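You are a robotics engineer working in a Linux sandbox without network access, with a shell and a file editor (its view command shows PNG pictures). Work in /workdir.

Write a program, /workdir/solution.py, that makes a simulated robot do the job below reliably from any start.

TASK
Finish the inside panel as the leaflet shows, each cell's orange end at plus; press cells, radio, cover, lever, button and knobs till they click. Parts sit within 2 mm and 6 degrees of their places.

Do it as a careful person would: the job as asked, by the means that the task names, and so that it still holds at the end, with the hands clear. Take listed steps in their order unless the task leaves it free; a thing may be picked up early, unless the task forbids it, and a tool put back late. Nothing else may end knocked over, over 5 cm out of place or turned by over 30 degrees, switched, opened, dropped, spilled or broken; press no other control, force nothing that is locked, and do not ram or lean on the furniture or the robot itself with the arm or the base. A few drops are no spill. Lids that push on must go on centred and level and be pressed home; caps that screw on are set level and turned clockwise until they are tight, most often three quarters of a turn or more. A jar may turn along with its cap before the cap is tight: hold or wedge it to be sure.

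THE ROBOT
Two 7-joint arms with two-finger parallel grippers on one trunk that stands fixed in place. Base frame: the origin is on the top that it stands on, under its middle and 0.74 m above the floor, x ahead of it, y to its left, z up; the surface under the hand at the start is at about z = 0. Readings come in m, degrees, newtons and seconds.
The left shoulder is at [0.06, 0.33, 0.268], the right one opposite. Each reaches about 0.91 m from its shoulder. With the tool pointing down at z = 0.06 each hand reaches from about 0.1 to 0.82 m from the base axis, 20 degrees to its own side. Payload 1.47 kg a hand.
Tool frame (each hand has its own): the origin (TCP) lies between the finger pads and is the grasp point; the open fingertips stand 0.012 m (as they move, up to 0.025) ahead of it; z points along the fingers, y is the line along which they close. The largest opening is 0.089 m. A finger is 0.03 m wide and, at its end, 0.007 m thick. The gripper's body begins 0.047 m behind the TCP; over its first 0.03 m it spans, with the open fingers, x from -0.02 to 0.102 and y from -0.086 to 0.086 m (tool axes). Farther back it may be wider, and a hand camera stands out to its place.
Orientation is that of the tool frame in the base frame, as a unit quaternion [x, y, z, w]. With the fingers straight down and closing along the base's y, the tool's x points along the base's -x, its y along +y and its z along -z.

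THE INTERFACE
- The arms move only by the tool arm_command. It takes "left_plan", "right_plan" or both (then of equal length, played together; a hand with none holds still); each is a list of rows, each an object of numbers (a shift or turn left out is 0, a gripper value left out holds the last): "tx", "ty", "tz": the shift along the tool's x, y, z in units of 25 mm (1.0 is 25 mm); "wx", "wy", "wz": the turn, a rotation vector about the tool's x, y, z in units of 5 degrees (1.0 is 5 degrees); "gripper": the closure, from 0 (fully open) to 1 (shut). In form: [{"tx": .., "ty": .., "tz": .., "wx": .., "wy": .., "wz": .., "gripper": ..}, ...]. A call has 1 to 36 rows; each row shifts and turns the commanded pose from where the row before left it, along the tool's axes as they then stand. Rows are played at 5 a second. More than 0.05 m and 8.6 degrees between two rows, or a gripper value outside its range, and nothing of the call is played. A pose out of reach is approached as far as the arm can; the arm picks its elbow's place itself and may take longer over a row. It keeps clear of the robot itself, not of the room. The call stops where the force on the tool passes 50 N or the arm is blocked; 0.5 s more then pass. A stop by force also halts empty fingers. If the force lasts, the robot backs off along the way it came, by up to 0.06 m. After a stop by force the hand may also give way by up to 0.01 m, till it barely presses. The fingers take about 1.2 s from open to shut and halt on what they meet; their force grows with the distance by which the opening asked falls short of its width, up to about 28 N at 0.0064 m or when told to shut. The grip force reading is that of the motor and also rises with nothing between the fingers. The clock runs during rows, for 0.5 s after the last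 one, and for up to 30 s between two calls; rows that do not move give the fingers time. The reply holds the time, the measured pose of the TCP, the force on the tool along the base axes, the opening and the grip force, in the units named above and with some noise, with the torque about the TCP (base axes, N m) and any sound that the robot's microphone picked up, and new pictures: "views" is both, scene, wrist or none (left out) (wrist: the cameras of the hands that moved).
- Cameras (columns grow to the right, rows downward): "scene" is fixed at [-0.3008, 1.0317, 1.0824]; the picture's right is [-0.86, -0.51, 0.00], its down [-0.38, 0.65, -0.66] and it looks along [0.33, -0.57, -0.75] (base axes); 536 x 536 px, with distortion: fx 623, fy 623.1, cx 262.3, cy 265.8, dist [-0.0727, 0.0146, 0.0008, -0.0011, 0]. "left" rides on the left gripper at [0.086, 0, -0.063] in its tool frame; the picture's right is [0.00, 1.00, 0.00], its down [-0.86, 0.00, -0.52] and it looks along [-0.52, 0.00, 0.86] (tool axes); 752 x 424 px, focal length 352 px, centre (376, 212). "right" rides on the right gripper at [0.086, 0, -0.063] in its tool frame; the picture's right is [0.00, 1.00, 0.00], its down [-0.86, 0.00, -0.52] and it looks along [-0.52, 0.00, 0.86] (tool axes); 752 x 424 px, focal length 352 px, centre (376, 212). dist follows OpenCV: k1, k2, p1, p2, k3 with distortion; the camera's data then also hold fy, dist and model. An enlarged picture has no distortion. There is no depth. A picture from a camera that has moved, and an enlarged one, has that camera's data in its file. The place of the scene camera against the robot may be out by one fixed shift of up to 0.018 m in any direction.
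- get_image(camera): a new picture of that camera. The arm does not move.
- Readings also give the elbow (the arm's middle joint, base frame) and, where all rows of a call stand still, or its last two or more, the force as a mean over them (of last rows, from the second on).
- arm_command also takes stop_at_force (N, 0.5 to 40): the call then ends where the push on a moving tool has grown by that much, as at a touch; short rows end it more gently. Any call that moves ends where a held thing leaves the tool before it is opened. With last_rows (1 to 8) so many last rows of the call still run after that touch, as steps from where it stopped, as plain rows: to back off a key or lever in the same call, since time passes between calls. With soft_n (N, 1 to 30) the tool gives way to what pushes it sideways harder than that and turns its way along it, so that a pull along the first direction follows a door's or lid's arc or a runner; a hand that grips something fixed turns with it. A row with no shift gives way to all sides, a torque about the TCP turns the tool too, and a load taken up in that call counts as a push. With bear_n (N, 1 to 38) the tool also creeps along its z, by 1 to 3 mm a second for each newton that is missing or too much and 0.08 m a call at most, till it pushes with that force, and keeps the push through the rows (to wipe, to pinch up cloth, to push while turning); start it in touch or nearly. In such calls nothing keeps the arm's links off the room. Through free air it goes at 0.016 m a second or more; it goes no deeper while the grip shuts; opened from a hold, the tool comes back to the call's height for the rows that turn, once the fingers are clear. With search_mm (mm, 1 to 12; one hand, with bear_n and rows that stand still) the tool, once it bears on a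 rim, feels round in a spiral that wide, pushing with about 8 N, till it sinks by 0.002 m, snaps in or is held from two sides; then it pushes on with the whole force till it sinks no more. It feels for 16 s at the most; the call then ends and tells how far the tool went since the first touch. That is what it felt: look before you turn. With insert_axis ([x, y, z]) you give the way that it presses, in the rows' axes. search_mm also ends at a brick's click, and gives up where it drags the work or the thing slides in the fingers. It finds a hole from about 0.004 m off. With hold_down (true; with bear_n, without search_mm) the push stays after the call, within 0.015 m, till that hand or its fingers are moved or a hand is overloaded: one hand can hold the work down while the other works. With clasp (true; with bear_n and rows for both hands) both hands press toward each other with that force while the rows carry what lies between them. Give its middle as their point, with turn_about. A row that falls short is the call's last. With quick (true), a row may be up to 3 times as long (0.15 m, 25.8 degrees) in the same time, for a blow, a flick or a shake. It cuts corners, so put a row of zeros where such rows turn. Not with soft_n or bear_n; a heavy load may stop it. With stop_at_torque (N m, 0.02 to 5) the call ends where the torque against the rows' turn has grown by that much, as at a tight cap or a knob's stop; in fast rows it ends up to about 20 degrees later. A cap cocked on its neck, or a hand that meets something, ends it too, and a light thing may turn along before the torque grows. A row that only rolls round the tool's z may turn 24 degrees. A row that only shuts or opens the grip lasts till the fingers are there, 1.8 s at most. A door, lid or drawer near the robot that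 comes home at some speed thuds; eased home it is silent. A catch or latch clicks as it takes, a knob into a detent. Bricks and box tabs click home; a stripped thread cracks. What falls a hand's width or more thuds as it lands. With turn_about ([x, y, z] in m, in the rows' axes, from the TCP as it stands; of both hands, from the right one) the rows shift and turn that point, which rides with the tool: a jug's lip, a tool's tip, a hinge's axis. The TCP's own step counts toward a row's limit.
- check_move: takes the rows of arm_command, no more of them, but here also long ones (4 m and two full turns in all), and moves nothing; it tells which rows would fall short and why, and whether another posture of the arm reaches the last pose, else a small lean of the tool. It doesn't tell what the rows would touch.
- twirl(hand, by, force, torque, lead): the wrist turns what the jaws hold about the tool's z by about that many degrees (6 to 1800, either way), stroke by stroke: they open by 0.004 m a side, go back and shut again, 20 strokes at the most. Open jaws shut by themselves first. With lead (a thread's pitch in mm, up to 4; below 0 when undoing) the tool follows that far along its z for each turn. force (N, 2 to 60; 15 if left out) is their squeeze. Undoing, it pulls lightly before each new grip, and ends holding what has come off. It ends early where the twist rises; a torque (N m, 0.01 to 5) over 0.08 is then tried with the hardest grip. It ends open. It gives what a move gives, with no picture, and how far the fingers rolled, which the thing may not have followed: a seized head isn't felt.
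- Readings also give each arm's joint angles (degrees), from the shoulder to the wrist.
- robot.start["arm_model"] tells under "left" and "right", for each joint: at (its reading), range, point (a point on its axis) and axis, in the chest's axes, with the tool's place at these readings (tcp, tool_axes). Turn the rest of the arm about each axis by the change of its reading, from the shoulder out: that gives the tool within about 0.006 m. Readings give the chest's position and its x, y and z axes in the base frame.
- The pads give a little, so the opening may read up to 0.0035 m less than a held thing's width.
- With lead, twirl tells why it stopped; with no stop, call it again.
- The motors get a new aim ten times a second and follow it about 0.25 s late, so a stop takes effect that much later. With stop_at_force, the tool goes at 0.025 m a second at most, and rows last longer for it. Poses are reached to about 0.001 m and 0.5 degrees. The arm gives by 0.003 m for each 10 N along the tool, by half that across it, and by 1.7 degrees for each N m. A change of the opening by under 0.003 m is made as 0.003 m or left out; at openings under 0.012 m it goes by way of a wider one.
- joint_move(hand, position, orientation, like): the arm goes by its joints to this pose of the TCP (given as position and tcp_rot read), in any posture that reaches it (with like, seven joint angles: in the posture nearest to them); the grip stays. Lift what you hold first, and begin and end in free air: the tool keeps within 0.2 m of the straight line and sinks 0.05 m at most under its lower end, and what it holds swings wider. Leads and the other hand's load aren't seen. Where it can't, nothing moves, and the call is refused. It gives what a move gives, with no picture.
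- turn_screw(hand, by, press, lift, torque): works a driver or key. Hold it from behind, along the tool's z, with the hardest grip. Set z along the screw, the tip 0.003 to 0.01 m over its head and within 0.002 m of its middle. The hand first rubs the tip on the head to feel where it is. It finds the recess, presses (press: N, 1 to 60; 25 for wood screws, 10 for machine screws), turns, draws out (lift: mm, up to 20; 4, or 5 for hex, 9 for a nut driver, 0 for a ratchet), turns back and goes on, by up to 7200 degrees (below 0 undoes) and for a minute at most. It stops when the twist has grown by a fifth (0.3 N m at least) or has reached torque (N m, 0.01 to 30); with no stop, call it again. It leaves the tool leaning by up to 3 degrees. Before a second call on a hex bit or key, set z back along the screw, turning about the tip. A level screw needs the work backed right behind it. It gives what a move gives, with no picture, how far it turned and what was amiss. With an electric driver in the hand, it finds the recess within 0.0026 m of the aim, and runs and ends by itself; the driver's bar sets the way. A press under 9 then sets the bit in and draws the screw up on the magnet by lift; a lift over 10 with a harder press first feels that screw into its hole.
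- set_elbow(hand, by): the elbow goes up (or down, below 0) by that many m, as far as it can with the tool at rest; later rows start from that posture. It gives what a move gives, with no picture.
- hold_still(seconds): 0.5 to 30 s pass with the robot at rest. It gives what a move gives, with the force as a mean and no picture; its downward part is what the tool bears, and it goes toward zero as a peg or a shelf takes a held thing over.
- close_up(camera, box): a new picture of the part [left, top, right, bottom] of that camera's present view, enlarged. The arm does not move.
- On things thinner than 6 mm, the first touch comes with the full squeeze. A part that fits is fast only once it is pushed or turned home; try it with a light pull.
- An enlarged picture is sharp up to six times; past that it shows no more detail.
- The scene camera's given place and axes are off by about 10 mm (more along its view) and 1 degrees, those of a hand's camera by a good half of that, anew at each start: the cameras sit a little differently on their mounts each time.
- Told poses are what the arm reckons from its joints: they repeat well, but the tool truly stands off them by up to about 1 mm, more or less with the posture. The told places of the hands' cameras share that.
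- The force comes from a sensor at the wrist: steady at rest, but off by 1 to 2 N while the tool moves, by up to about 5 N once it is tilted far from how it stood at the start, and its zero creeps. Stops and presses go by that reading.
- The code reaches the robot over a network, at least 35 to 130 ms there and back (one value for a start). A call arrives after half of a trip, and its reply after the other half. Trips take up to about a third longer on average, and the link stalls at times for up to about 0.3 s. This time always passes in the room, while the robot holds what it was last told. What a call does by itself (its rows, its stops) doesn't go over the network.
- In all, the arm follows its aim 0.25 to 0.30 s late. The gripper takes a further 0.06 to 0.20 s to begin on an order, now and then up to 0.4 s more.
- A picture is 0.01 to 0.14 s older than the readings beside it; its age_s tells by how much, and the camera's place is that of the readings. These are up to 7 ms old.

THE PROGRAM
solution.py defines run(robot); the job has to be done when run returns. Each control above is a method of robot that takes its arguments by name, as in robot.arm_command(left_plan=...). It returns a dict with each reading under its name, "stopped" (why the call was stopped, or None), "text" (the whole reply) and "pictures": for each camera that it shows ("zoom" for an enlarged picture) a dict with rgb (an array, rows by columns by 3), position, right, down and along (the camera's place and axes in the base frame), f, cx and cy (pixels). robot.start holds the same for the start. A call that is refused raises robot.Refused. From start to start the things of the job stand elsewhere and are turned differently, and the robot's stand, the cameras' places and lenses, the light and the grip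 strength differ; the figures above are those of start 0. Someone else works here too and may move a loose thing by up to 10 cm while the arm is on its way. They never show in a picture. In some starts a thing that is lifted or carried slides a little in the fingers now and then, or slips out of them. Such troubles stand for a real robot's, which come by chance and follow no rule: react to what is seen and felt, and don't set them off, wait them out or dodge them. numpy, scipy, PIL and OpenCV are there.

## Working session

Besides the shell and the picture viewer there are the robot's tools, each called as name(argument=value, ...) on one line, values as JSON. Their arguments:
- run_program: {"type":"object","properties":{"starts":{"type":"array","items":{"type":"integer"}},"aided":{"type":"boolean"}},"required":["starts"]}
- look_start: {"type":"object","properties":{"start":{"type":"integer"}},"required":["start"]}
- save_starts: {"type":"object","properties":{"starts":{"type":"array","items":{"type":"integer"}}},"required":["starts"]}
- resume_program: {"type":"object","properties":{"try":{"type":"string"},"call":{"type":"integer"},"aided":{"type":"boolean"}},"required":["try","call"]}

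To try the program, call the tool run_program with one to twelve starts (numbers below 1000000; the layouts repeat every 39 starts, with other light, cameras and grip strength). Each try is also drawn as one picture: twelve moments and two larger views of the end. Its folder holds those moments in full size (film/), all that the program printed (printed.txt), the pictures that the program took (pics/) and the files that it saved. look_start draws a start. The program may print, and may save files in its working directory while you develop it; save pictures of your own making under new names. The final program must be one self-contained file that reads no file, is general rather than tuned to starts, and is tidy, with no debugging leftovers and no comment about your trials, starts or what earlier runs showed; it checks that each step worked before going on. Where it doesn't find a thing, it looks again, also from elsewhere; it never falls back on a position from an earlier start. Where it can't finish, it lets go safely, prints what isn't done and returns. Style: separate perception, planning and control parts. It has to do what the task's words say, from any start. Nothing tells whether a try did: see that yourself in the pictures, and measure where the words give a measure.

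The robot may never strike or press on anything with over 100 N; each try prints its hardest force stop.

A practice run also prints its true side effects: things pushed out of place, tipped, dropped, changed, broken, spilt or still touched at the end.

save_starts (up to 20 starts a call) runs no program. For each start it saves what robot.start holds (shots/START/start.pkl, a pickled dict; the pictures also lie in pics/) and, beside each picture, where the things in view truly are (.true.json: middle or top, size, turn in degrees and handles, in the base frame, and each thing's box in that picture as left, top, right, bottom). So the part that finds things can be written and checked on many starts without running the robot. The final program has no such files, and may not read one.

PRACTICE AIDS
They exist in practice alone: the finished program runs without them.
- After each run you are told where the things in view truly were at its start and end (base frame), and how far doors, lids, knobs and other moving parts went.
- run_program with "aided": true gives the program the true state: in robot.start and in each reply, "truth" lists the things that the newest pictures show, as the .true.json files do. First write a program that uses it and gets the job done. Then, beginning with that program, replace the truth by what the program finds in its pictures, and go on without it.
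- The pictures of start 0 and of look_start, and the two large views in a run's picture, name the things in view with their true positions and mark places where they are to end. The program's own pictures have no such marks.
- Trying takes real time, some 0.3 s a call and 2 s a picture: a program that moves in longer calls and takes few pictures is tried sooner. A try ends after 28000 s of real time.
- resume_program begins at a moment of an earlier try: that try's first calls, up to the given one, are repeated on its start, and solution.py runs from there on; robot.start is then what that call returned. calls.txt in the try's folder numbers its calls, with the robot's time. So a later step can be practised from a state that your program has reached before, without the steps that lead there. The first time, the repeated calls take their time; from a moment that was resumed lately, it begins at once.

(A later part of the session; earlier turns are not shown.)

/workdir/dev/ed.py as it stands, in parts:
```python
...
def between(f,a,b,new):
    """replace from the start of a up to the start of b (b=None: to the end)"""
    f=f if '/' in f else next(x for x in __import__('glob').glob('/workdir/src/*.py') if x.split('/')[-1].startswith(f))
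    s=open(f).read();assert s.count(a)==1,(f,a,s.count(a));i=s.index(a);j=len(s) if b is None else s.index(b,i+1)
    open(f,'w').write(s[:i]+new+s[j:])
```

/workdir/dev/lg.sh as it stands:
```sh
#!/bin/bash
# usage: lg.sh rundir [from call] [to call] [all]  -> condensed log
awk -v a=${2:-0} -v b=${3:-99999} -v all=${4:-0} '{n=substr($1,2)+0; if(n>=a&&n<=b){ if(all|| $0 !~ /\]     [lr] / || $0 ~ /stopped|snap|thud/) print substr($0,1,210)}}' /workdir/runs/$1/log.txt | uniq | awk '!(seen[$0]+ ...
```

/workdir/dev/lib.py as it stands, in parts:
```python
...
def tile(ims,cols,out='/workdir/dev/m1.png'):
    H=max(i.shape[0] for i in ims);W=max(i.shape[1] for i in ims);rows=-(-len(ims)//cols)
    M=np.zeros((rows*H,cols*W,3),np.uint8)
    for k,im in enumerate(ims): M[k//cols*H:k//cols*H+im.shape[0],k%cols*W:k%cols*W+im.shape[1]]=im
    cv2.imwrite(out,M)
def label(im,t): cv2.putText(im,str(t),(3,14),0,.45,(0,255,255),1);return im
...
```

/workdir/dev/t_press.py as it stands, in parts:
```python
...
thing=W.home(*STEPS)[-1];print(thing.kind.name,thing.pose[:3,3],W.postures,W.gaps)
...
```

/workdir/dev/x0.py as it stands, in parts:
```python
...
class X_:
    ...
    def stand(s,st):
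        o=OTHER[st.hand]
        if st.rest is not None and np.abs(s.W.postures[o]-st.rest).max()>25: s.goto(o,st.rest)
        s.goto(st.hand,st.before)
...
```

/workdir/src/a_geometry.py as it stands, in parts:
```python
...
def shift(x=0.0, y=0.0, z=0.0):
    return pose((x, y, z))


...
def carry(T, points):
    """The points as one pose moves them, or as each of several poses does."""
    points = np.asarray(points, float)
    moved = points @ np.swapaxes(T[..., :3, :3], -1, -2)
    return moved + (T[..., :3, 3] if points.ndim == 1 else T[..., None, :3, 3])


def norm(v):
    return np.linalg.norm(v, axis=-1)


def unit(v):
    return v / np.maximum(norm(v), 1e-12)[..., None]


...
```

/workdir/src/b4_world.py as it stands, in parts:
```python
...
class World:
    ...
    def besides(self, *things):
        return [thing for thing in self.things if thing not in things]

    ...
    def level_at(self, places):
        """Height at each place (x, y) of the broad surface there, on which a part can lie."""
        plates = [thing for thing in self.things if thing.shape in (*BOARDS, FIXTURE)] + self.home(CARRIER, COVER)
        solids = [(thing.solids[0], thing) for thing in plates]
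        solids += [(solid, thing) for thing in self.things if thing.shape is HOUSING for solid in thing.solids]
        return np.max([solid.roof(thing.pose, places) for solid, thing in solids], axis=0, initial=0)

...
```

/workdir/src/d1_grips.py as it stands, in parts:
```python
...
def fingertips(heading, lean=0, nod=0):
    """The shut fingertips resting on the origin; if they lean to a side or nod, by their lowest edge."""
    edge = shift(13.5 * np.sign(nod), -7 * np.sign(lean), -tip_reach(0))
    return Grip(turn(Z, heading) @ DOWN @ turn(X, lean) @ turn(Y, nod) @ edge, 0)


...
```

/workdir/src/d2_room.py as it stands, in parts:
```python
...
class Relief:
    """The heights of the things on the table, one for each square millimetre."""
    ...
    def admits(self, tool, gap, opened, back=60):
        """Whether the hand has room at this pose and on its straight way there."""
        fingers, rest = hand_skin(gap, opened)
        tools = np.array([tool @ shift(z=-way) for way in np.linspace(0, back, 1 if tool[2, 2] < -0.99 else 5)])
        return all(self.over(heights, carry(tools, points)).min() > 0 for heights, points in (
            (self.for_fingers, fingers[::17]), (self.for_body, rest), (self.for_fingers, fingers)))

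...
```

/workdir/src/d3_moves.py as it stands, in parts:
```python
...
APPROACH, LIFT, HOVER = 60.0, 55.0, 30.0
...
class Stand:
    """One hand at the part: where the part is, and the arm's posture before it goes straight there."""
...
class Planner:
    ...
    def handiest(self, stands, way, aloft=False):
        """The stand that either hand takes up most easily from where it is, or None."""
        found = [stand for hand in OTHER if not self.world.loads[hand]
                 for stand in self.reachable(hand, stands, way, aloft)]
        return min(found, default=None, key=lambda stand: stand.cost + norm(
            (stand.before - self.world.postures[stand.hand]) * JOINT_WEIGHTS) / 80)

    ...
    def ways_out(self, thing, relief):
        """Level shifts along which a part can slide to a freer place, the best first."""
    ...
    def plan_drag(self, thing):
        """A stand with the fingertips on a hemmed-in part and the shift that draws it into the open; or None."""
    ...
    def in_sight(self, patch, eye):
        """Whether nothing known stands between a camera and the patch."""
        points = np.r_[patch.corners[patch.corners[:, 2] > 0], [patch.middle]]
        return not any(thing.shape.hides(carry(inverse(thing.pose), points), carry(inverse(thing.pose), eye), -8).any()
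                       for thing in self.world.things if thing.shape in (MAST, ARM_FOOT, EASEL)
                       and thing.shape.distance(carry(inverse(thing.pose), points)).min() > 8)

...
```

```bash
cd /workdir && cat src/d1_grips.py src/d2_room.py src/e2_mover.py src/e1_rig.py
```

```text
# ======================================================================================
# Planning: the ways to hold a part
# ======================================================================================

@dataclass(eq=False)
class Grip:
    tool: np.ndarray            # the tool's pose in the part's frame
    width: float
    cost: float = 0.0


def grips_on(pinch, body, hub, bite, offset):
    """Every way in which the pads cover enough of the pinch's faces while the hand stays off the body."""
    faces = lattice((-pinch.half[0], 0, -pinch.half[1]), (pinch.half[0], 0, pinch.half[1]), 1.5)
    body, hub = carry(inverse(pinch.frame), body), carry(inverse(pinch.frame), hub)
    beside = np.abs(body[:, 1]) - pinch.width / 2
    for angle in pinch.leans:
        lean = turn(Y, angle + offset)
        face, solid = faces @ lean[:3, :3], body @ lean[:3, :3]
        side = np.abs(face[:, 0]).max() + 16
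        asides = [sign * (side - inside) for inside in (7, 12, 20, 32) for sign in (1, -1) if side > inside + 4]
        for aside in [0.0] + asides:
            inset = 15 - np.abs(face[:, 0] - aside)
            under = np.abs(solid[:, 0] - aside) < 17
            in_plate, in_bar = under & (beside > 0.3) & (beside < 11), under & (beside > 7) & (beside < 18)
            deepest = min(solid[in_plate, 2].min(initial=99) - 0.8, solid[in_bar, 2].min(initial=99) + 5,
                          solid[:, 2].min() + 45)
            if inset.max() < 2:
                continue
            first = face[inset >= 2, 2].min()
            for tip in np.unique(np.minimum(first + bite + np.array([0, 1.2, 2.5, 4, 6, 9, 13, 19]), deepest)):
                covered = np.minimum(inset + 1, tip - face[:, 2])
                patch = face[covered >= 0.25 * bite]
                if covered.max() < bite - 0.1 or (span := norm(np.ptp(patch, axis=0))) < 2:
                    continue
                arm = norm((patch.mean(axis=0) - hub @ lean[:3, :3])[[0, 2]])
                cost = 4 * bite / min(covered.max(), 3 * bite) + 8 / min(span, 20) + 0.06 * (arm + abs(aside))
                tool = pinch.frame @ lean @ shift(aside, 0, tip - tip_reach(pinch.width))
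                yield Grip(tool, pinch.width, pinch.cost + cost)
                yield Grip(tool @ turn(Z, 180), pinch.width, pinch.cost + cost)


@functools.cache
def grips_of(kind, offset=0):
    """The grips on a part, the safest first; with an offset, those that lean between the usual ones."""
    body = np.r_[kind.filling, kind.shape.points[::3]]
    hub = kind.axis * (kind.filling.mean(axis=0) @ kind.axis)
    grips = (grip for pinch in kind.pinches for grip in grips_on(pinch, body, hub, kind.bite, offset))
    return sorted(grips, key=lambda grip: grip.cost)


def fingertips(heading, lean=0, nod=0):
    """The shut fingertips resting on the origin; if they lean to a side or nod, by their lowest edge."""
    edge = shift(13.5 * np.sign(nod), -7 * np.sign(lean), -tip_reach(0))
    return Grip(turn(Z, heading) @ DOWN @ turn(X, lean) @ turn(Y, nod) @ edge, 0)


def wider(width, by):
    return min(width + by, FULL_GAP)


def side_by_side(giving, taking):
    """Whether a second hand can come and take the part with its grip, and the first one leave."""
    between = inverse(giving.tool) @ taking.tool
    givers = hand_boxes(giving.width, wider(giving.width, 8))
    fingers, rest = hand_skin(taking.width, wider(taking.width, 8))
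    for step, backs in ((23, [(0, 0)]), (2, [(0, 0), (0, 15), (0, 40), (15, 0), (40, 0)])):
        for giver_back, taker_back in backs:
            T = shift(z=giver_back) @ between @ shift(z=-taker_back)
            near, far = carry(T, fingers[::step]), carry(T, rest[::step])
            if (box_distance(givers[0], near) < 3 or box_distance(givers[1], near) < 8
                    or box_distance(givers[0], far) < 8 or box_distance(givers[1], far) < 20):
                return False
    return True
# ======================================================================================
# Planning: free room for the hands and ways for the arms
# ======================================================================================

OTHER = {'left': 'right', 'right': 'left'}
SIDE = {'left': 1, 'right': -1}
JOINT_WEIGHTS = np.array([1, 1, 0.8, 0.8, 0.5, 0.5, 0.3])
GUARD = np.array([0, 10, 32, 26, 26, 26, 26, 0])       # the room that the robot itself keeps round each link
TUCKS = ((-15, 140), (-30, 135), (-20, 115))            # shoulder and elbow angles that draw the hand in and up


class Relief:
    """The heights of the things on the table, one for each square millimetre."""
    CORNER, SIZE = np.array([-300, -1000]), np.array([1200, 2000])

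    def __init__(self, things, finger_room):
        heights = np.zeros(self.SIZE, np.float32)
        for thing in things:
            for solid in thing.solids:
                cells = self.cell(carry(thing.pose, solid.corners))
                (x0, y0), (x1, y1) = cells.min(axis=0), cells.max(axis=0) + 1
                places = np.stack(np.mgrid[x0:x1, y0:y1], axis=-1) + self.CORNER
                heights[x0:x1, y0:y1] = np.maximum(heights[x0:x1, y0:y1], solid.roof(thing.pose, places))
        self.heights = heights
        self.for_fingers = cv2.dilate(heights, np.ones((2 * finger_room + 1,) * 2)) + 0.4
        self.for_body = cv2.dilate(heights, np.ones((13, 13))) + 6

    def cell(self, points):
        return np.clip((points[..., :2] - self.CORNER + 0.5).astype(int), 0, self.SIZE - 1)

    def over(self, heights, points):
        """How far each point lies above the given heights."""
        cells = self.cell(points)
        return points[..., 2] - heights[cells[..., 0], cells[..., 1]]

    def admits(self, tool, gap, opened, back=60):
        """Whether the hand has room at this pose and on its straight way there."""
        fingers, rest = hand_skin(gap, opened)
        tools = np.array([tool @ shift(z=-way) for way in np.linspace(0, back, 1 if tool[2, 2] < -0.99 else 5)])
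        return all(self.over(heights, carry(tools, points)).min() > 0 for heights, points in (
            (self.for_fingers, fingers[::17]), (self.for_body, rest), (self.for_fingers, fingers)))

    def may_admit(self, tools, gaps):
        """A quick first test of many tool poses by their fingertips alone."""
        scales = np.c_[np.ones(len(gaps)), gaps / 2 + 3, tip_reach(gaps)]
        tips = block((-13.5, 0, 13.5), (-1, 1), (1,)) * scales[:, None]
        return self.over(self.for_fingers, carry(tools, tips)).min(axis=-1) > 0


def hull_planes(thing):
    """The planes of a few simple convex hulls round a thing."""
    hulls = [thing.shape] if thing.kind else thing.shape.solids
    for hull in hulls:
        planes = getattr(hull, 'planes', ())
        if not 0 < len(planes) <= 10:
            planes = np.c_[np.r_[np.eye(3), -np.eye(3)], np.r_[-hull.corners.max(axis=0), hull.corners.min(axis=0)]]
        yield planes @ inverse(thing.pose)


def load_balls(kind, in_tool):
    """Balls round a part in the fingers."""
    centres = carry(in_tool, lattice(kind.shape.low + 3, kind.shape.high - 3, 25))
    return np.c_[centres, np.full(len(centres), 7)]


class Space:
    """The room of one arm among the things on the table, for one or more postures of the other arm."""

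    def __init__(self, arm, on_tool, things, others):
        self.arm, self.on_tool = arm, on_tool
        self.other_centres, radii, links = others
        self.other_radii = radii + GUARD[links]
        hulls = [planes for thing in things if thing.shape is not ARM_FOOT for planes in hull_planes(thing)]
        self.planes = np.concatenate(hulls).astype(np.float32)
        self.firsts = np.cumsum([0] + [len(planes) for planes in hulls[:-1]])

    def clearance(self, postures, hand_too=True):
        """The least free distance for each posture of the other arm and of this; the hand may be left to a relief."""
        centres, radii, links = self.arm.balls(postures, self.on_tool)
        centres = centres.astype(np.float32)
        moving, hand = (links >= 2) & (hand_too | (links < 7)), links == 7
        heights = centres[:, moving] @ self.planes[:, :3].T + self.planes[:, 3]
        world = np.minimum(np.maximum.reduceat(heights, self.firsts, axis=2).min(axis=2), centres[:, moving, 2])
        least = (world - radii[moving]).min(axis=1)
        for inner, outer, guard in ((links <= 1, links >= 5, 0), (links <= 2, hand, 1),
                                    (np.isin(links, (3, 4)), hand, 0)):
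            guarded = (radii + guard * GUARD[links])[inner]
            least = np.minimum(least, ball_gap(centres[:, inner], guarded, centres[:, outer], radii[outer]))
        return np.minimum(least, self.from_other(centres, radii))

    def from_other(self, centres, radii):
        return np.array([ball_gap(centres, radii, other[None], self.other_radii) for other in self.other_centres])

    def crowds(self, posture):
        """Whether this posture is in the way of each posture of the other arm."""
        return self.from_other(*self.arm.balls(posture[None], self.on_tool)[:2])[:, 0] < 5

    def postures(self, tools):
        """For each tool pose a few postures, shape (n, k, 7), and whether they reach it."""
        arm, tools = self.arm, np.asarray(tools)
        wrists = tools[:, :3, 3] - 200 * tools[:, :3, 2] - arm.foot
        bearing = np.degrees(np.arctan2(wrists[:, 1], wrists[:, 0])) * arm.sense
        styles = np.array([(0, 10, 0, 120, 0, 70, 0), (0, 10, 0, 120, 100, 80, 0), (0, 10, 0, 120, -100, 80, 0),
                           (50, 20, -50, 140, 0, 60, 0), (-50, 20, 50, 140, 0, 60, 0),
                           (20, -20, -20, 150, 150, -60, 0), (-20, -20, 20, 150, -150, -60, 0)])
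        seeds = (styles + bearing[:, None, None] * np.eye(7)[0]).reshape(-1, 7)
        targets = np.repeat(tools, len(styles), axis=0)
        turned = arm.tool(seeds)[:, :3, :3].transpose(0, 2, 1) @ targets[:, :3, :3]
        roll = np.arctan2(turned[:, 1, 0] - turned[:, 0, 1], turned[:, 0, 0] + turned[:, 1, 1])
        seeds[:, 6] = np.degrees(roll) * arm.sense
        postures, reached = arm.solve(targets, seeds)
        return postures.reshape(len(tools), -1, 7), reached.reshape(len(tools), -1)

    def strain(self, postures):
        """How far a posture is from an easy one."""
        return (np.abs(postures[..., 2]) / 60 + np.abs(postures[..., 4]) / 120
                + np.clip(25 - postures[..., 5], 0, 40) / 7 + np.maximum(0, 22 - self.arm.slack(postures)) / 8
                + np.maximum(0, 45 - postures[..., 3]) / 15)

    def stands(self, ways, hand_too=False, bother=0.0):
        """For each list of tool poses: the postures along it, their cost (infinite where none do), and which
        of the other arm's postures suits them best; bother is the cost of each of those."""
        ways = np.asarray(ways)
        postures, usable = self.postures(ways[:, 0])
        which = np.nonzero(usable)[0]
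        paths, costs, rests = np.zeros((*ways.shape[:2], 7)), np.full(len(ways), np.inf), np.zeros(len(ways), int)
        if not len(which):
            return paths, costs, rests
        steps, least = [postures[usable]], np.full((len(self.other_centres), len(which)), np.inf)
        for k in range(ways.shape[1]):
            if k:
                step, reached = self.arm.solve(ways[which, k], steps[-1], rounds=10, relax=0)
                least[:, ~reached | (np.abs(step - steps[0]).max(axis=1) > 45)] = 0
                steps.append(step)
            least = np.minimum(least, self.clearance(steps[-1], hand_too))
        steps = np.stack(steps, axis=1)
        tight = np.where(least > 6, np.maximum(0, 30 - least) / 8 + np.reshape(bother, (-1, 1)), np.inf)
        cost = self.strain(steps).max(axis=1) + tight.min(axis=0)
        for k in np.flatnonzero(cost < np.inf):
            if cost[k] < costs[which[k]]:
                paths[which[k]], costs[which[k]], rests[which[k]] = steps[k], cost[k], tight[:, k].argmin()
        return paths, costs, rests

    def route(self, start, goal, trail, toll, margin=25.0):
        """Postures to pass, by straight lines in the joints, from start to goal; None if no way is found.
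        The trail that led to the start may serve again. toll gives the cost of passing places with the tool."""
        ends = np.array([start, goal])
        at_ends = self.clearance(ends)[0]

        def free(postures):
            away = np.abs(postures[:, None] - ends) @ JOINT_WEIGHTS
            return self.clearance(postures)[0] > np.minimum(margin, (at_ends - 2 + away / 2).min(axis=1))

        def open_line(a, b):
            line = np.linspace(a, b, int(np.abs(b - a) @ JOINT_WEIGHTS / 2) + 3)
            places = self.arm.tool(line)[:, :3, 3]
            chord = np.linspace(places[0], places[-1], len(line))
            plain = norm(places - chord).max() < 150 and places[:, 2].min() > places[[0, -1], 2].min() - 35
            return plain and free(line[::6]).all() and free(line).all()

        if open_line(start, goal):
            return [goal]
        way = None
        for nodes in itertools.accumulate(self.waypoints(ends, trail), lambda old, new: np.r_[old, new]):
            usable = free(nodes) & (self.arm.slack(nodes) > 4) & (nodes[:, 5] > min(15, *ends[:, 5]) - 1)
            nodes = np.r_[ends, nodes[usable]]
            tolls = toll(self.arm.tool(nodes)[:, :3, 3])
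            found = shortest_way(nodes, tolls, open_line)
            way = list(nodes[found]) if found else way
            if found and tolls[found[:-1]].sum() < 20:
                break
        return way or (self.route(start, goal, trail, toll, margin / 2) if margin > 15 else None)

    def waypoints(self, ends, trail):
        """Yields postures that a way may pass: the usual ones, then some low over the table, then any."""
        above = np.array([shift(z=z) @ tool for z in (25, 55, 120, 220) for tool in self.arm.tool(ends)])
        raised, _ = self.arm.solve(above, np.tile(ends, (4, 1)), relax=0)
        tucked = [(swing, shoulder, 0, elbow, 0, 180 - shoulder - elbow, roll) for shoulder, elbow in TUCKS
                  for swing, *_, roll in np.linspace(*ends, 5)]
        yield np.r_[raised, (raised[::2] + raised[1::2]) / 2, tucked, np.reshape(trail, (-1, 7))]
        random = np.random.default_rng(0)
        between = ends[0] + np.clip(random.uniform(-0.3, 1.3, (400, 1)), 0, 1) * (ends[1] - ends[0])
        tools = self.arm.tool(between[:100])
        tools[:, :3, 3] = np.c_[random.normal(tools[:, :2, 3], 70), random.uniform(95, 185, len(tools))]
        yield self.arm.solve(tools, between[:100], relax=0)[0]
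        yield between + random.uniform(0, 1, (400, 1)) ** 2 * random.normal((0, -25, 0, -15, 0, 15, 0), 30, (400, 7))


def shortest_way(nodes, tolls, open_line):
    """The nodes to pass from the first to the second; only the lines that seem to be of use are tested."""
    lengths, checked = norm((nodes[:, None] - nodes) * JOINT_WEIGHTS) ** 1.1 + 25 + tolls, set()
    for _ in range(400):
        before = dijkstra(lengths, indices=0, return_predecessors=True)[1]
        path = [1]
        while path[0] > 0:
            path.insert(0, before[path[0]])
        if path[0] < 0:
            break
        for a, b in zip(path, path[1:]):
            if (a, b) not in checked and not open_line(nodes[a], nodes[b]):
                lengths[a, b] = lengths[b, a] = 0
                lengths[:, [a, b]] *= 1.05
                break
            checked.add((a, b))
        else:
            return path[1:]
    return None


def ball_gap(centres, radii, others, other_radii):
    """The least distance between two sets of balls, for each of n pairs of sets."""
    squares = ((centres ** 2).sum(axis=2)[..., None] + (others ** 2).sum(axis=2)[:, None]
               - 2 * centres @ others.transpose(0, 2, 1))
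    return (np.sqrt(np.maximum(squares, 0)) - radii[:, None] - other_radii).min(axis=(1, 2))
# ======================================================================================
# Control: the arms' ways
# ======================================================================================

class Mover:
    """Brings the arms to their stands and away again."""

    def __init__(self, rig, planner):
        self.rig, self.planner, self.world = rig, planner, rig.world
        self.trails = {hand: [] for hand in OTHER}      # the postures that each arm came through last

    def go(self, hand, posture, slack=2.0):
        if self.world.stands_in(hand, posture, slack):
            return
        way = self.planner.plan_way(hand, posture, self.trails[hand])
        if way is None:
            raise Blocked(f'no free way for the {hand} arm')
        for posture in way:
            self.trails[hand] = self.trails[hand][-7:] + [self.world.postures[hand]]
            if self.rig.swing(hand, posture)['stopped']:
                raise Blocked(f'the {hand} arm was stopped on its way')

    def clear(self, hand, posture):
        """Sends an arm to a resting posture, after the other one if that is in its way."""
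        with contextlib.suppress(Blocked):
            if self.world.stands_in(hand, posture, 8) or not self.planner.space(hand).crowds(posture):
                return self.go(hand, posture, slack=8)
        self.go(OTHER[hand], self.planner.rests(OTHER[hand])[0], slack=8)
        return self.go(hand, posture, slack=8)

    def take_up(self, stand):
        if stand is None:
            raise Blocked('no posture found for the next move')
        if not self.world.loads[stand.hand] and abs(self.world.gaps[stand.hand] - stand.opened) > 1.5:
            self.rig.set_gap(stand.hand, stand.opened)
        try:
            if stand.rest is not None:
                self.clear(OTHER[stand.hand], stand.rest)
            self.go(stand.hand, stand.before)
        except Blocked:
            self.planner.refused.append((stand.hand, stand.tool))
            raise

    def check(self, stand, *targets):
        """Asks the robot whether the hand can go on to these poses; if not, the stand is not planned again."""
        if not self.rig.can_slide(stand.hand, *targets):
            self.planner.refused.append((stand.hand, stand.tool))
            raise Blocked(f'the {stand.hand} hand would not arrive')

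    def reach(self, stand, target, step=12.0, tolerance=4.0, **options):
        """A straight move that has to arrive; where it doesn't, the stand is not planned again."""
        self.rig.slide(stand.hand, target, step=step, pause=0 if options else 1, **options)
        if not np.less(apart(self.rig.tool(stand.hand), target), (tolerance, 2.5)).all():
            self.planner.refused.append((stand.hand, stand.tool))
            raise Blocked(f'the {stand.hand} hand did not arrive')

    def withdraw(self, hand, back=30.0, up=25.0):
        """Back along the fingers, then up."""
        behind = self.rig.aims[hand] @ shift(z=-back)
        self.rig.slide(hand, behind, shift(z=up) @ behind, step=12)

    def park(self):
        for hand in OTHER:
            self.clear(hand, self.planner.rests(hand)[0])
# ======================================================================================
# Control: the robot's commands
# ======================================================================================

class Setback(Exception):
    """A step did not go as planned; it may be tried again."""


class Blocked(Setback):
    """An arm cannot go the way that was planned."""


class GiveUp(Exception):
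    """The job cannot be finished."""


class Rig:
    """The robot in millimetres and poses. It keeps the world's record of the arms up to date."""

    def __init__(self, robot, world):
        self.robot, self.world = robot, world
        self.mounts = {hand: CAMERA for hand in OTHER}
        self.gains = {hand: np.ones(3) for hand in OTHER}
        self.readings, self.clicks = {}, 0
        self.note(robot.start)
        self.aims = {hand: self.tool(hand) for hand in OTHER}

    def note(self, reply):
        self.readings.update(reply)
        self.clicks += any(sound in str(reply.get('heard')) for sound in ('snap', 'click'))
        for hand in OTHER:
            self.world.postures[hand] = np.array(self.readings[f'{hand}_joint angles'], float)
            self.world.gaps[hand] = float(np.clip(self.readings[f'{hand}_finger_gap'] * 1000, 0, FULL_GAP))

    def call(self, control, aims=(), **arguments):
        """Aims are the commanded poses that the call should leave; rows count from them, not from the measured ones."""
        try:
            reply = getattr(self.robot, control)(**arguments)
        except self.robot.Refused as refusal:
            raise Blocked(f'the robot refused {control}: {refusal}') from None
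        self.note(reply)
        for hand, aim in dict(aims).items():
            followed = not reply['stopped'] and np.less(apart(aim, self.tool(hand)), (3.5, 1.5)).all()
            self.aims[hand] = aim if followed else self.tool(hand)
        for hand, load in self.world.loads.items():
            if load and abs(self.world.gaps[hand] - load.width) > min(2.5, load.width / 2):
                self.note_slip(hand, load)
        return reply

    def note_slip(self, hand, load):
        """The gap has changed round a load: once the fingers have shut, it tells whether they still hold it."""
        self.note(self.robot.hold_still(seconds=2))
        load.width, load.sound = self.world.gaps[hand], False
        if load.width > 1.2:
            raise Setback(f'the {load.kind.name} has turned in the fingers')
        self.world.loads[hand] = None
        self.world.lose(load.kind, self.tool(hand) @ load.in_tool)
        raise Setback(f'the {load.kind.name} slipped out of the fingers')

    def tool(self, hand):
        rotation = Rotation.from_quat(self.readings[f'{hand}_tcp_rot']).as_matrix()
        return pose(np.array(self.readings[f'{hand}_position']) * 1000, rotation)

    def force(self, hand):
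        return np.array(self.readings[f'{hand}_contact_force'], float)

    @staticmethod
    def steps(corners, step):
        """Shifts and turns that lead straight from each pose to the next, each of at most step mm."""
        poses = corners[:1]
        for start, target in zip(corners, corners[1:]):
            way = untwist(inverse(start) @ target)
            count = int(max(norm(way[:3]) / step, norm(way[3:]) / min(step, 8))) + 1
            poses += [start @ twist(way * (k + 1) / count) for k in range(count)]
        return [untwist(inverse(a) @ b) for a, b in zip(poses, poses[1:])]

    @staticmethod
    def row(step):
        return dict(zip(('tx', 'ty', 'tz', 'wx', 'wy', 'wz'), (step / np.repeat((25, 5), 3)).tolist()))

    def play(self, hand, steps, **options):
        for k in range(0, len(steps), 36):
            aim = functools.reduce(np.matmul, map(twist, steps[k:k + 36]), self.aims[hand])
            rows = list(map(self.row, steps[k:k + 36]))
            reply = self.call('arm_command', {hand: aim}, **{f'{hand}_plan': rows}, **options)
            if reply['stopped']:
                break
        return reply

    def slide(self, hand, *targets, step=20.0, pause=0, **options):
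        return self.play(hand, self.steps([self.aims[hand], *targets], step) + [np.zeros(6)] * pause, **options)

    def can_slide(self, hand, *targets):
        """Whether the robot expects to pass these poses, one after the other."""
        rows = list(map(self.row, self.steps([self.aims[hand], *targets], 12)))
        return 'fall short' not in self.robot.check_move(**{f'{hand}_plan': rows[:36]})['text']

    def set_gap(self, hand, gap, pause=0):
        rows = [{'gripper': float(np.clip(1 - gap / FULL_GAP, 0, 1))}] + [{}] * pause
        return self.call('arm_command', {hand: self.aims[hand]}, **{f'{hand}_plan': rows})

    def swing(self, hand, posture, halvings=4):
        """Goes straight in the joints. A way that the robot refuses is gone in halves, a short one by rows."""
        tool = self.world.arms[hand].tool(posture)
        try:
            return self.call('joint_move', {hand: tool}, hand=hand, position=(tool[:3, 3] / 1000).tolist(),
                             orientation=Rotation.from_matrix(tool[:3, :3]).as_quat().tolist(), like=posture.tolist())
        except Blocked:
            if np.abs(posture - self.world.postures[hand]) @ JOINT_WEIGHTS < 35 and self.can_slide(hand, tool):
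                return self.slide(hand, tool, step=12)
            if not halvings:
                raise
        reply = self.swing(hand, (self.world.postures[hand] + posture) / 2, halvings - 1)
        return reply if reply['stopped'] else self.swing(hand, posture, halvings - 1)

    def look(self, hand, points=None, margin=4.0):
        """A picture from the hand's camera, enlarged to show the given points with a margin round them."""
        if points is None:
            picture = self.call('get_image', camera=hand)['pictures'][hand]
        else:
            local = carry(inverse(self.tool(hand) @ self.mounts[hand]), points)
            depth = np.maximum(local[:, 2:], 20)
            pixels = np.concatenate([(local[:, :2] + side * margin) / depth for side in (1, -1)]) * FOCAL + PICTURE / 2
            low, high = np.clip([pixels.min(axis=0), pixels.max(axis=0)], 0, PICTURE)
            half = PICTURE / 2 * np.clip(((high - low) / PICTURE).max(), 1 / 6, 1)
            middle = np.clip((low + high) / 2, half, PICTURE - half)
            box = np.r_[middle - half, middle + half].round().astype(int).tolist()
            picture = self.call('close_up', camera=hand, box=box)['pictures']['zoom']
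        return View(picture, self.tool(hand)[:3, 3], self.mounts[hand], self.gains[hand])
```

```bash
cd /workdir && ls runs/038_start264/*.jpg | tail -22 | tr '\n' ' '; python3 - <<'E'
exec(open('dev/lib.py').read())
d='runs/038_start264/'
fs=sorted(glob.glob(d+'v03*lever*.jpg'))
ims=[label(cv2.imread(n),n[-25:]) for n in fs[:6]]
ims=[cv2.resize(i,(int(330*i.shape[1]/i.shape[0]),330)) for i in ims]
tile(ims,3)
E
dev/lg.sh 038_start264 300 328 1 | cut -c1-250; grep -n "LEVER" -A14 src/b2_parts.py | head -60
```

```text
runs/038_start264/v0258_rec_cassette.jpg runs/038_start264/v0263_pre_cassette.jpg runs/038_start264/v0268_in_cassette.jpg runs/038_start264/v0273_in_cassette.jpg runs/038_start264/v0273_sock0.jpg runs/038_start264/v0273_sock1.jpg runs/038_start264/v0281_pre_spindle.jpg runs/038_start264/v0286_in_spindle.jpg runs/038_start264/v0290_in_spindle.jpg runs/038_start264/v0290_sock0.jpg runs/038_start264/v0290_sock1.jpg runs/038_start264/v0303_rec_lever.jpg runs/038_start264/v0328_sea0_lever.jpg runs/038_start264/v0328_sea1_lever.jpg runs/038_start264/v0349_sea0_lever.jpg runs/038_start264/v0349_sea1_lever.jpg runs/038_start264/v0366_sea0_lever.jpg runs/038_start264/v0366_sea1_lever.jpg runs/038_start264/v0385_rec_lever.jpg runs/038_start264/v0407_rec_lever.jpg runs/038_start264/v0429_rec_lever.jpg runs/038_start264/v0451_rec_lever.jpg [300 565.7]     r rows6  p [ 268.8 -138.9  138.8] e [-0.4 -0.1 -0.3] gap 0.0 F [ 0.1 -0.1 -0.2]   
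[300 565.7]   pressed; clicks 0
[300 565.7] ADVANCE lever
[300 565.7]   plan_look 0s right cost 5.3 tilt 10 w 88.8 open 89 short 0.0 grip [  81.8  155.4  165.1 -151.1   87.3   13.2]
[301 568.3]     r grip 0.00 p [ 269.  -138.7  139. ] e [-0.2  0.1 -0.1] gap 88.8 F [ 0.1 -0.2 -0.1]   
[302 572.8]     r joint_move p [ 81.8 155.1 165.1] e [-0.  -0.3  0. ] gap 88.8 F [ 0.2  0.1 -0.1]   
[303 572.8]   recognise 5s [ 44.4 220.3] [56.6 98.4] ['lever'] -> ('lever', 0.85, False, array([ 48.5, 216.5,   9.7]), 20, None)
[303 572.8]   plan_take 25s left cost 35.1 tilt 10 w 35.0 open 49 short 0.0 grip [  -0.   -51.4   49.   110.4 -110.4   29.6]
[303 572.8]   plan_drag 4s [ 48.5 216.5   9.7] ('right cost 3.7 tilt 15 w 0.0 open 0 short 0.0 grip [  -0.2    0.4   25.2 -159.8  -42.8    5.6]', array([ 64.5, 212.5,  30. ]), array([ 64.7, -26.8,   0. ]))
[304 605.0]     r grip 1.00 p [ 81.4 155.3 165.2] e [-0.4 -0.1  0.1] gap 0.0 F [ 0.1 -0.1 -0.1]   
[305 607.8]     r joint_move p [ 72.  199.4 113.1] e [-0.  -0.1 -0.1] gap 0.0 F [ 0.1 -0.2  0. ]   
[307 609.6]     r rows5  p [ 66.1 209.7  69.9] e [-0.1  0.1  0.2] gap 0.0 F [ 0.1 -0.4  0. ]   
[308 612.1]     r rows13 stop_at_force=3 p [ 65.1 211.9  60.2] e [0. 0. 0.] gap 0.0 F [ 0.3 -0.4  0.6] stopped in row 10   
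[309 615.8]     r rows15 stop_at_force=15 p [130.1 185.9  58.4] e [ 0.5  0.5 -0.4] gap 0.0 F [-0.1 -0.2 -0.1]   
[310 617.9]     r rows7  p [137.8 173.  117. ] e [0.3 0.8 0.3] gap 0.0 F [-0.1  0.  -0.2]   
[310 617.9] ADVANCE lever
[310 617.9]   plan_look 1s right cost 5.3 tilt 10 w 88.8 open 89 short 0.0 grip [ 175.6  150.5  165.1 -170.8   45.8   14.9]
[311 620.5]     r grip 0.00 p [137.3 173.1 116.7] e [-0.2  0.9 -0. ] gap 88.8 F [-0.1 -0.2  0. ]   
[312 622.1]     r joint_move p [158.   32.9 184.8] e [-0.   0.  -0.1] gap 88.8 F [ 0.1 -0.2 -0.2]   
[313 623.5]     r joint_move p [175.7 150.7 164.7] e [ 0.1  0.2 -0.4] gap 88.8 F [-0.1 -0.1 -0.1]   
[314 623.5]   look round False [([46.0, 214.0], [81.0, 89.0]), ([71.0, 9.0], [10.0, 26.0])]
[314 623.5]   plan_look 1s right cost 5.3 tilt 10 w 88.8 open 89 short 0.0 grip [  83.7  148.9  165.1 -151.1   87.3   13.2]
[315 626.2]     r joint_move p [ 83.8 148.5 164.7] e [ 0.1 -0.4 -0.4] gap 88.8 F [ 0.  -0.3  0. ]   
[316 626.2]   look round True [([46.0, 214.0], [81.0, 89.0]), ([71.0, 9.0], [10.0, 26.0])]
[317 626.2]   plan_look 0s right cost 3.8 tilt 5 w 88.8 open 89 short 0.0 grip [100.3  -7.9 179.4 172.5 -46.2   7.5]
[318 628.2]     r joint_move p [100.6  -8.9 179.4] e [ 0.3 -1.  -0. ] gap 88.8 F [-0.1 -0.1  0. ]   
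[319 628.2]   look round True [([46.0, 214.0], [81.0, 89.0]), ([71.0, 9.0], [10.0, 26.0]), ([24.0, 178.0], [14.0, 37.0])]
[320 628.2]   plan_look 1s right cost 3.9 tilt 5 w 88.8 open 89 short 0.0 grip [ 41.3 148.5 179.4 153.6 -88.7   6.7]
[321 631.0]     r joint_move p [ 76.3  70.6 312.1] e [-0.1  0.2  0.7] gap 88.8 F [ 0.  -0.1 -0.2]   
[322 632.3]     r joint_move p [ 41.5 148.4 179.1] e [ 0.2 -0.1 -0.3] gap 88.8 F [ 0.6  0.2 -0.2]   
[323 632.3]   look round True [([46.0, 214.0], [81.0, 89.0]), ([71.0, 9.0], [10.0, 26.0]), ([24.0, 178.0], [14.0, 37.0])]
[324 632.3]   plan_look 1s right cost 8.1 tilt 5 w 88.8 open 89 short 0.0 grip [ -21.1  175.   269.3   45.3 -169.2    2. ]
[325 637.1]     r joint_move p [158.3  32.5 184.9] e [ 0.2 -0.2 -0.2] gap 88.8 F [-0.2 -0.1 -0.1]   
[326 641.5]     r joint_move p [ 35.3 161.2 166.6] e [-0.4  0.5  0. ] gap 88.8 F [ 0.1 -0.4  0.1]   
[327 642.7]     r joint_move p [-21.2 175.1 268.8] e [-0.1  0.1 -0.5] gap 88.8 F [ 0.1 -0.2 -0.1]   
[328 642.7]   search 17s [ 46.2 213.8   0. ] [80.7 89.1] lever -> (0.78, array([ 48. , 216. ,   9.8]), 20, None)
[328 642.7]   plan_take 24s left cost 35.0 tilt 10 w 35.0 open 49 short 0.0 grip [  -0.   -51.4   49.   110.4 -110.4   29.6]
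[328 642.7]   plan_drag 4s [ 48.  216.    9.8] ('right cost 3.1 tilt 15 w 0.0 open 0 short 0.0 grip [  -0.2    0.4   25.2   45.2 -168.8  -22.2]', array([ 64. , 212. ,  30.1]), array([ 64.7, -26.8,   0. ]))
140:LEVER = Kind(
141-    'lever', Shape([disc(24, 0, 22.5, bottom=0.8), slab(35, 94, 22, 31, corner=5, top=1, bottom=1, at=(0, -25))],
142-                   [mark(circle(10.4, 12), 31), mark(circle(8.4, 12), 30)], spacing=0.7),
143-    pinch('x', (0, 0, 26.5), 35, (17, 3.5)) + pinch('x', (0, -42, 26.5), 35, (25, 3.5), cost=0.5)
144-    + pinch('z', (0, -44, 26.5), 9, (16.5, 27), cost=1) + round_pinches(24, 1, 22, cost=2),
145-    1, [shift(0, HUB, 8)], lead=17, base=SPINDLE)
146-BUTTON = Kind(
147-    'button', Shape([disc(8, 0, 7.5, bottom=0.7, sides=16), disc(21, 6.8, 14.5, top=1.5)], spacing=0.5),
148-    round_pinches(20.6, 7.2, 13) + round_pinches(8, 0.7, 6.8, cost=1)
149-    + pinch('z', (0, 0, 7.25), 14.5, (2.4, 2.4), cost=2),
150:    24, [shift(0, HUB, 32)], lead=7, base=LEVER)
151-RED_KNOB = knob_kind('privacy knob', 8, 23, 13, 115.5, 'red')
152-BLACK_KNOB = knob_kind('thumb knob', 12, 27, 14, 68)
153-
154:STEPS = (RADIO, CARRIER, CELL, COVER, CASSETTE, SPINDLE, LEVER, BUTTON, RED_KNOB, BLACK_KNOB)
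155-PALE = (CARRIER, SPINDLE, BUTTON)       # their colour is lost on the white boards
156-
157-
158-def housing_shape():
159-    marks = [mark(circle(4.5, 12), 0.5, at) for at in ((26, -53.8), (-26, -53.8), (0, 157.5))]
160-    marks.append(mark(circle(5, 12), 0, (26, -18)))
161-    for wider, z in ((2, 0), (0, -1)):
162-        for across, along, y in ((58.4, 90.4, POCKET), (28.2, 10.2, -40), (12.3, 4.3, 68), (8.3, 4.3, 115.5)):
163-            marks.append(mark(rectangle(across + wider, along + wider), z, (0, y)))
164-        half = circle(32.9 + wider, 32)[1:16:2]
165-        notch = np.array([40.4 + wider, 6.4 + wider]) / 2
166-        half[[0, -1], 1] = notch[1]
167-        half = np.r_[[notch], half, [notch * [-1, 1]]]
168-        marks.append(mark(np.r_[half, -half], z, (0, HUB)))
```

View /workdir/dev/m1.png

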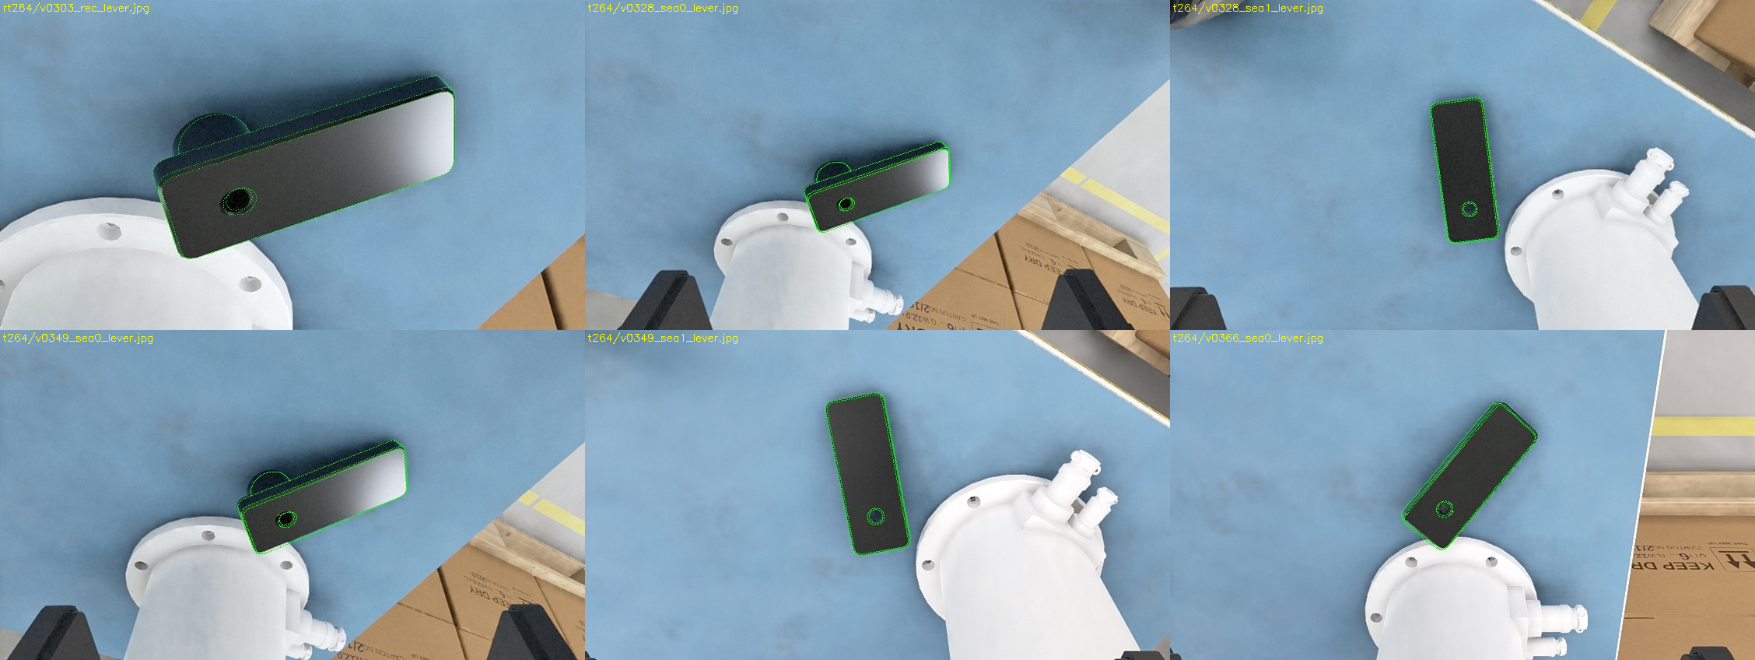

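```bash
cd /workdir && cat dev/t_drag.py; python3 - <<'E'
exec(open('/workdir/dev/ed.py').read())
between('d3','    def plan_drag(self, thing):','    def in_sight(','''    def plan_push(self, thing):
        """A stand with the shut fingers behind a hemmed-in part, and their shift that frees it; or None."""
        with_it, without = Relief(self.world.things, finger_room=2), Relief(self.world.besides(thing), finger_room=1)
        points = carry(thing.pose, thing.kind.probes) - thing.middle
        tilts = [(0, 0)] + [tilt for angle in (15, -15, 30, -30) for tilt in ((angle, 0), (0, angle))]
        for aside, move in itertools.product((0, 0.3, -0.3), self.ways_out(thing, without)[:12]):
            lane = aside * thing.shape.radius * np.cross(Z, unit(move))
            back = (points[norm(np.cross(points - lane, unit(move))[:, 2:]) < 7] @ unit(move)).min(initial=0)
            stands = []
            for heading, tilt in itertools.product(range(0, 360, 30), tilts):
                spots = thing.middle + lane + (back - np.arange(6, 31, 4))[:, None] * unit(move)
                trials = (Stand('', fingertips(heading, *tilt), shift(x, y, self.world.level_at(spots[:, :2]).max() + 3),
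                                0.0, cost=norm(tilt) / 10) for x, y, _ in spots)
                stands += itertools.islice((stand for stand in trials if with_it.admits(stand.tool, 0, 0)), 1)
            move = move + 6 * unit(move)
            stands = [stand for stand in stands
                      if all(without.admits(shift(*share * move) @ stand.tool, 0, 0) for share in (0.3, 0.65, 1))]
            if found := self.handiest(stands, lambda stand: [
                    stand.tool, shift(*move) @ stand.tool, stand.tool @ shift(z=-APPROACH)]):
                return found, move
        return None

''')
E
cat dev/ed.py; grep -n "def plan_push" -A26 src/d3_moves.py | tail -8
```

```text
exec(open('/workdir/dev/lib.py').read())
def last_state(run,pat):
    L=open(f'runs/{run}/log.txt',errors='ignore').read().splitlines()
    n=[int(l.split()[0][1:]) for l in L if pat in l][0]
    return sorted(f for f in glob.glob(f'runs/{run}/[sv]*.pkl') if int(os.path.basename(f)[1:5])>=n)
def show(W,P,th):
    t=time.time();r=P.plan_drag(th)
    print(th.kind.name,th.middle,'tilt',round(float(tilt_of(th.pose[:3,2]))),'->',r and (r[0].hand,round(r[0].cost,1),round(float(tilt_of(-r[0].tool[:3,2]))),r[0].part[:3,3],r[1]),f'{time.time()-t:.0f}s',flush=True)
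    if r:
        th.pose=shift(*r[1])@th.pose;b=P.plan_take(th,W.housing.pose@W.free_seats(th.kind)[0]);print('   then take',b and (b.hand,round(b.cost,1),round(float(tilt_of(-b.tool[:3,2])))))
W,P,v,d=wload('runs/029_start147/v0314_pre_lever.pkl');W.postures=wload('runs/029_start147/s0303.pkl')[0].postures;show(W,P,W.loose(LEVER)[0])
for run,kind in(('029_start127',BUTTON),('031_start175',CELL),('032_start180',BLACK_KNOB)):
    for f in last_state(run,'plan_take') [::-1]:
        if os.path.basename(f)[0]!='s': continue
        W,P=wload(f)[:2]
        if W.loose(kind): P.refused=[];print(f);show(W,P,W.loose(kind)[0]);break
W,P=wload('runs/029_start147/s0303.pkl');W.things=W.besides(*W.home(*STEPS))
for at,yaw in(((0,20),4),((0,30),0),((14,30),0),((10,25),40),((0,0),45)):
    th=Thing(RADIO.shape,W.housing.pose@shift(at[0],POCKET+at[1],-15)@turn(Z,yaw)@resting_poses(RADIO)[0],RADIO);W.things.append(th)
    b=P.plan_take(th,W.housing.pose@RADIO.seats[0]);print(at,yaw,th.middle,W.level_at(th.middle[None,:2]),'take',b and (b.hand,round(b.cost,1),b.grip.width,b.opened,round(float(tilt_of(-b.tool[:3,2])))))
    if not b or b.cost>30: show(W,P,th)
    W.things.remove(th)
def sub(f,a,b,n=1):
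    f=f if '/' in f else next(x for x in __import__('glob').glob('/workdir/src/*.py') if x.split('/')[-1].startswith(f))
    s=open(f).read()
    assert s.count(a)>=1,(f,a)
    if n==1: assert s.count(a)==1,(f,a,s.count(a))
    open(f,'w').write(s.replace(a,b))
def between(f,a,b,new):
    """replace from the start of a up to the start of b (b=None: to the end)"""
    f=f if '/' in f else next(x for x in __import__('glob').glob('/workdir/src/*.py') if x.split('/')[-1].startswith(f))
    s=open(f).read();assert s.count(a)==1,(f,a,s.count(a));i=s.index(a);j=len(s) if b is None else s.index(b,i+1)
    open(f,'w').write(s[:i]+new+s[j:])
313-                return found, move
314-        return None
315-
316-    def in_sight(self, patch, eye):
317-        """Whether nothing known stands between a camera and the patch."""
318-        points = np.r_[patch.corners[patch.corners[:, 2] > 0], [patch.middle]]
319-        return not any(thing.shape.hides(carry(inverse(thing.pose), points), carry(inverse(thing.pose), eye), -8).any()
320-                       for thing in self.world.things if thing.shape in (MAST, ARM_FOOT, EASEL)
```

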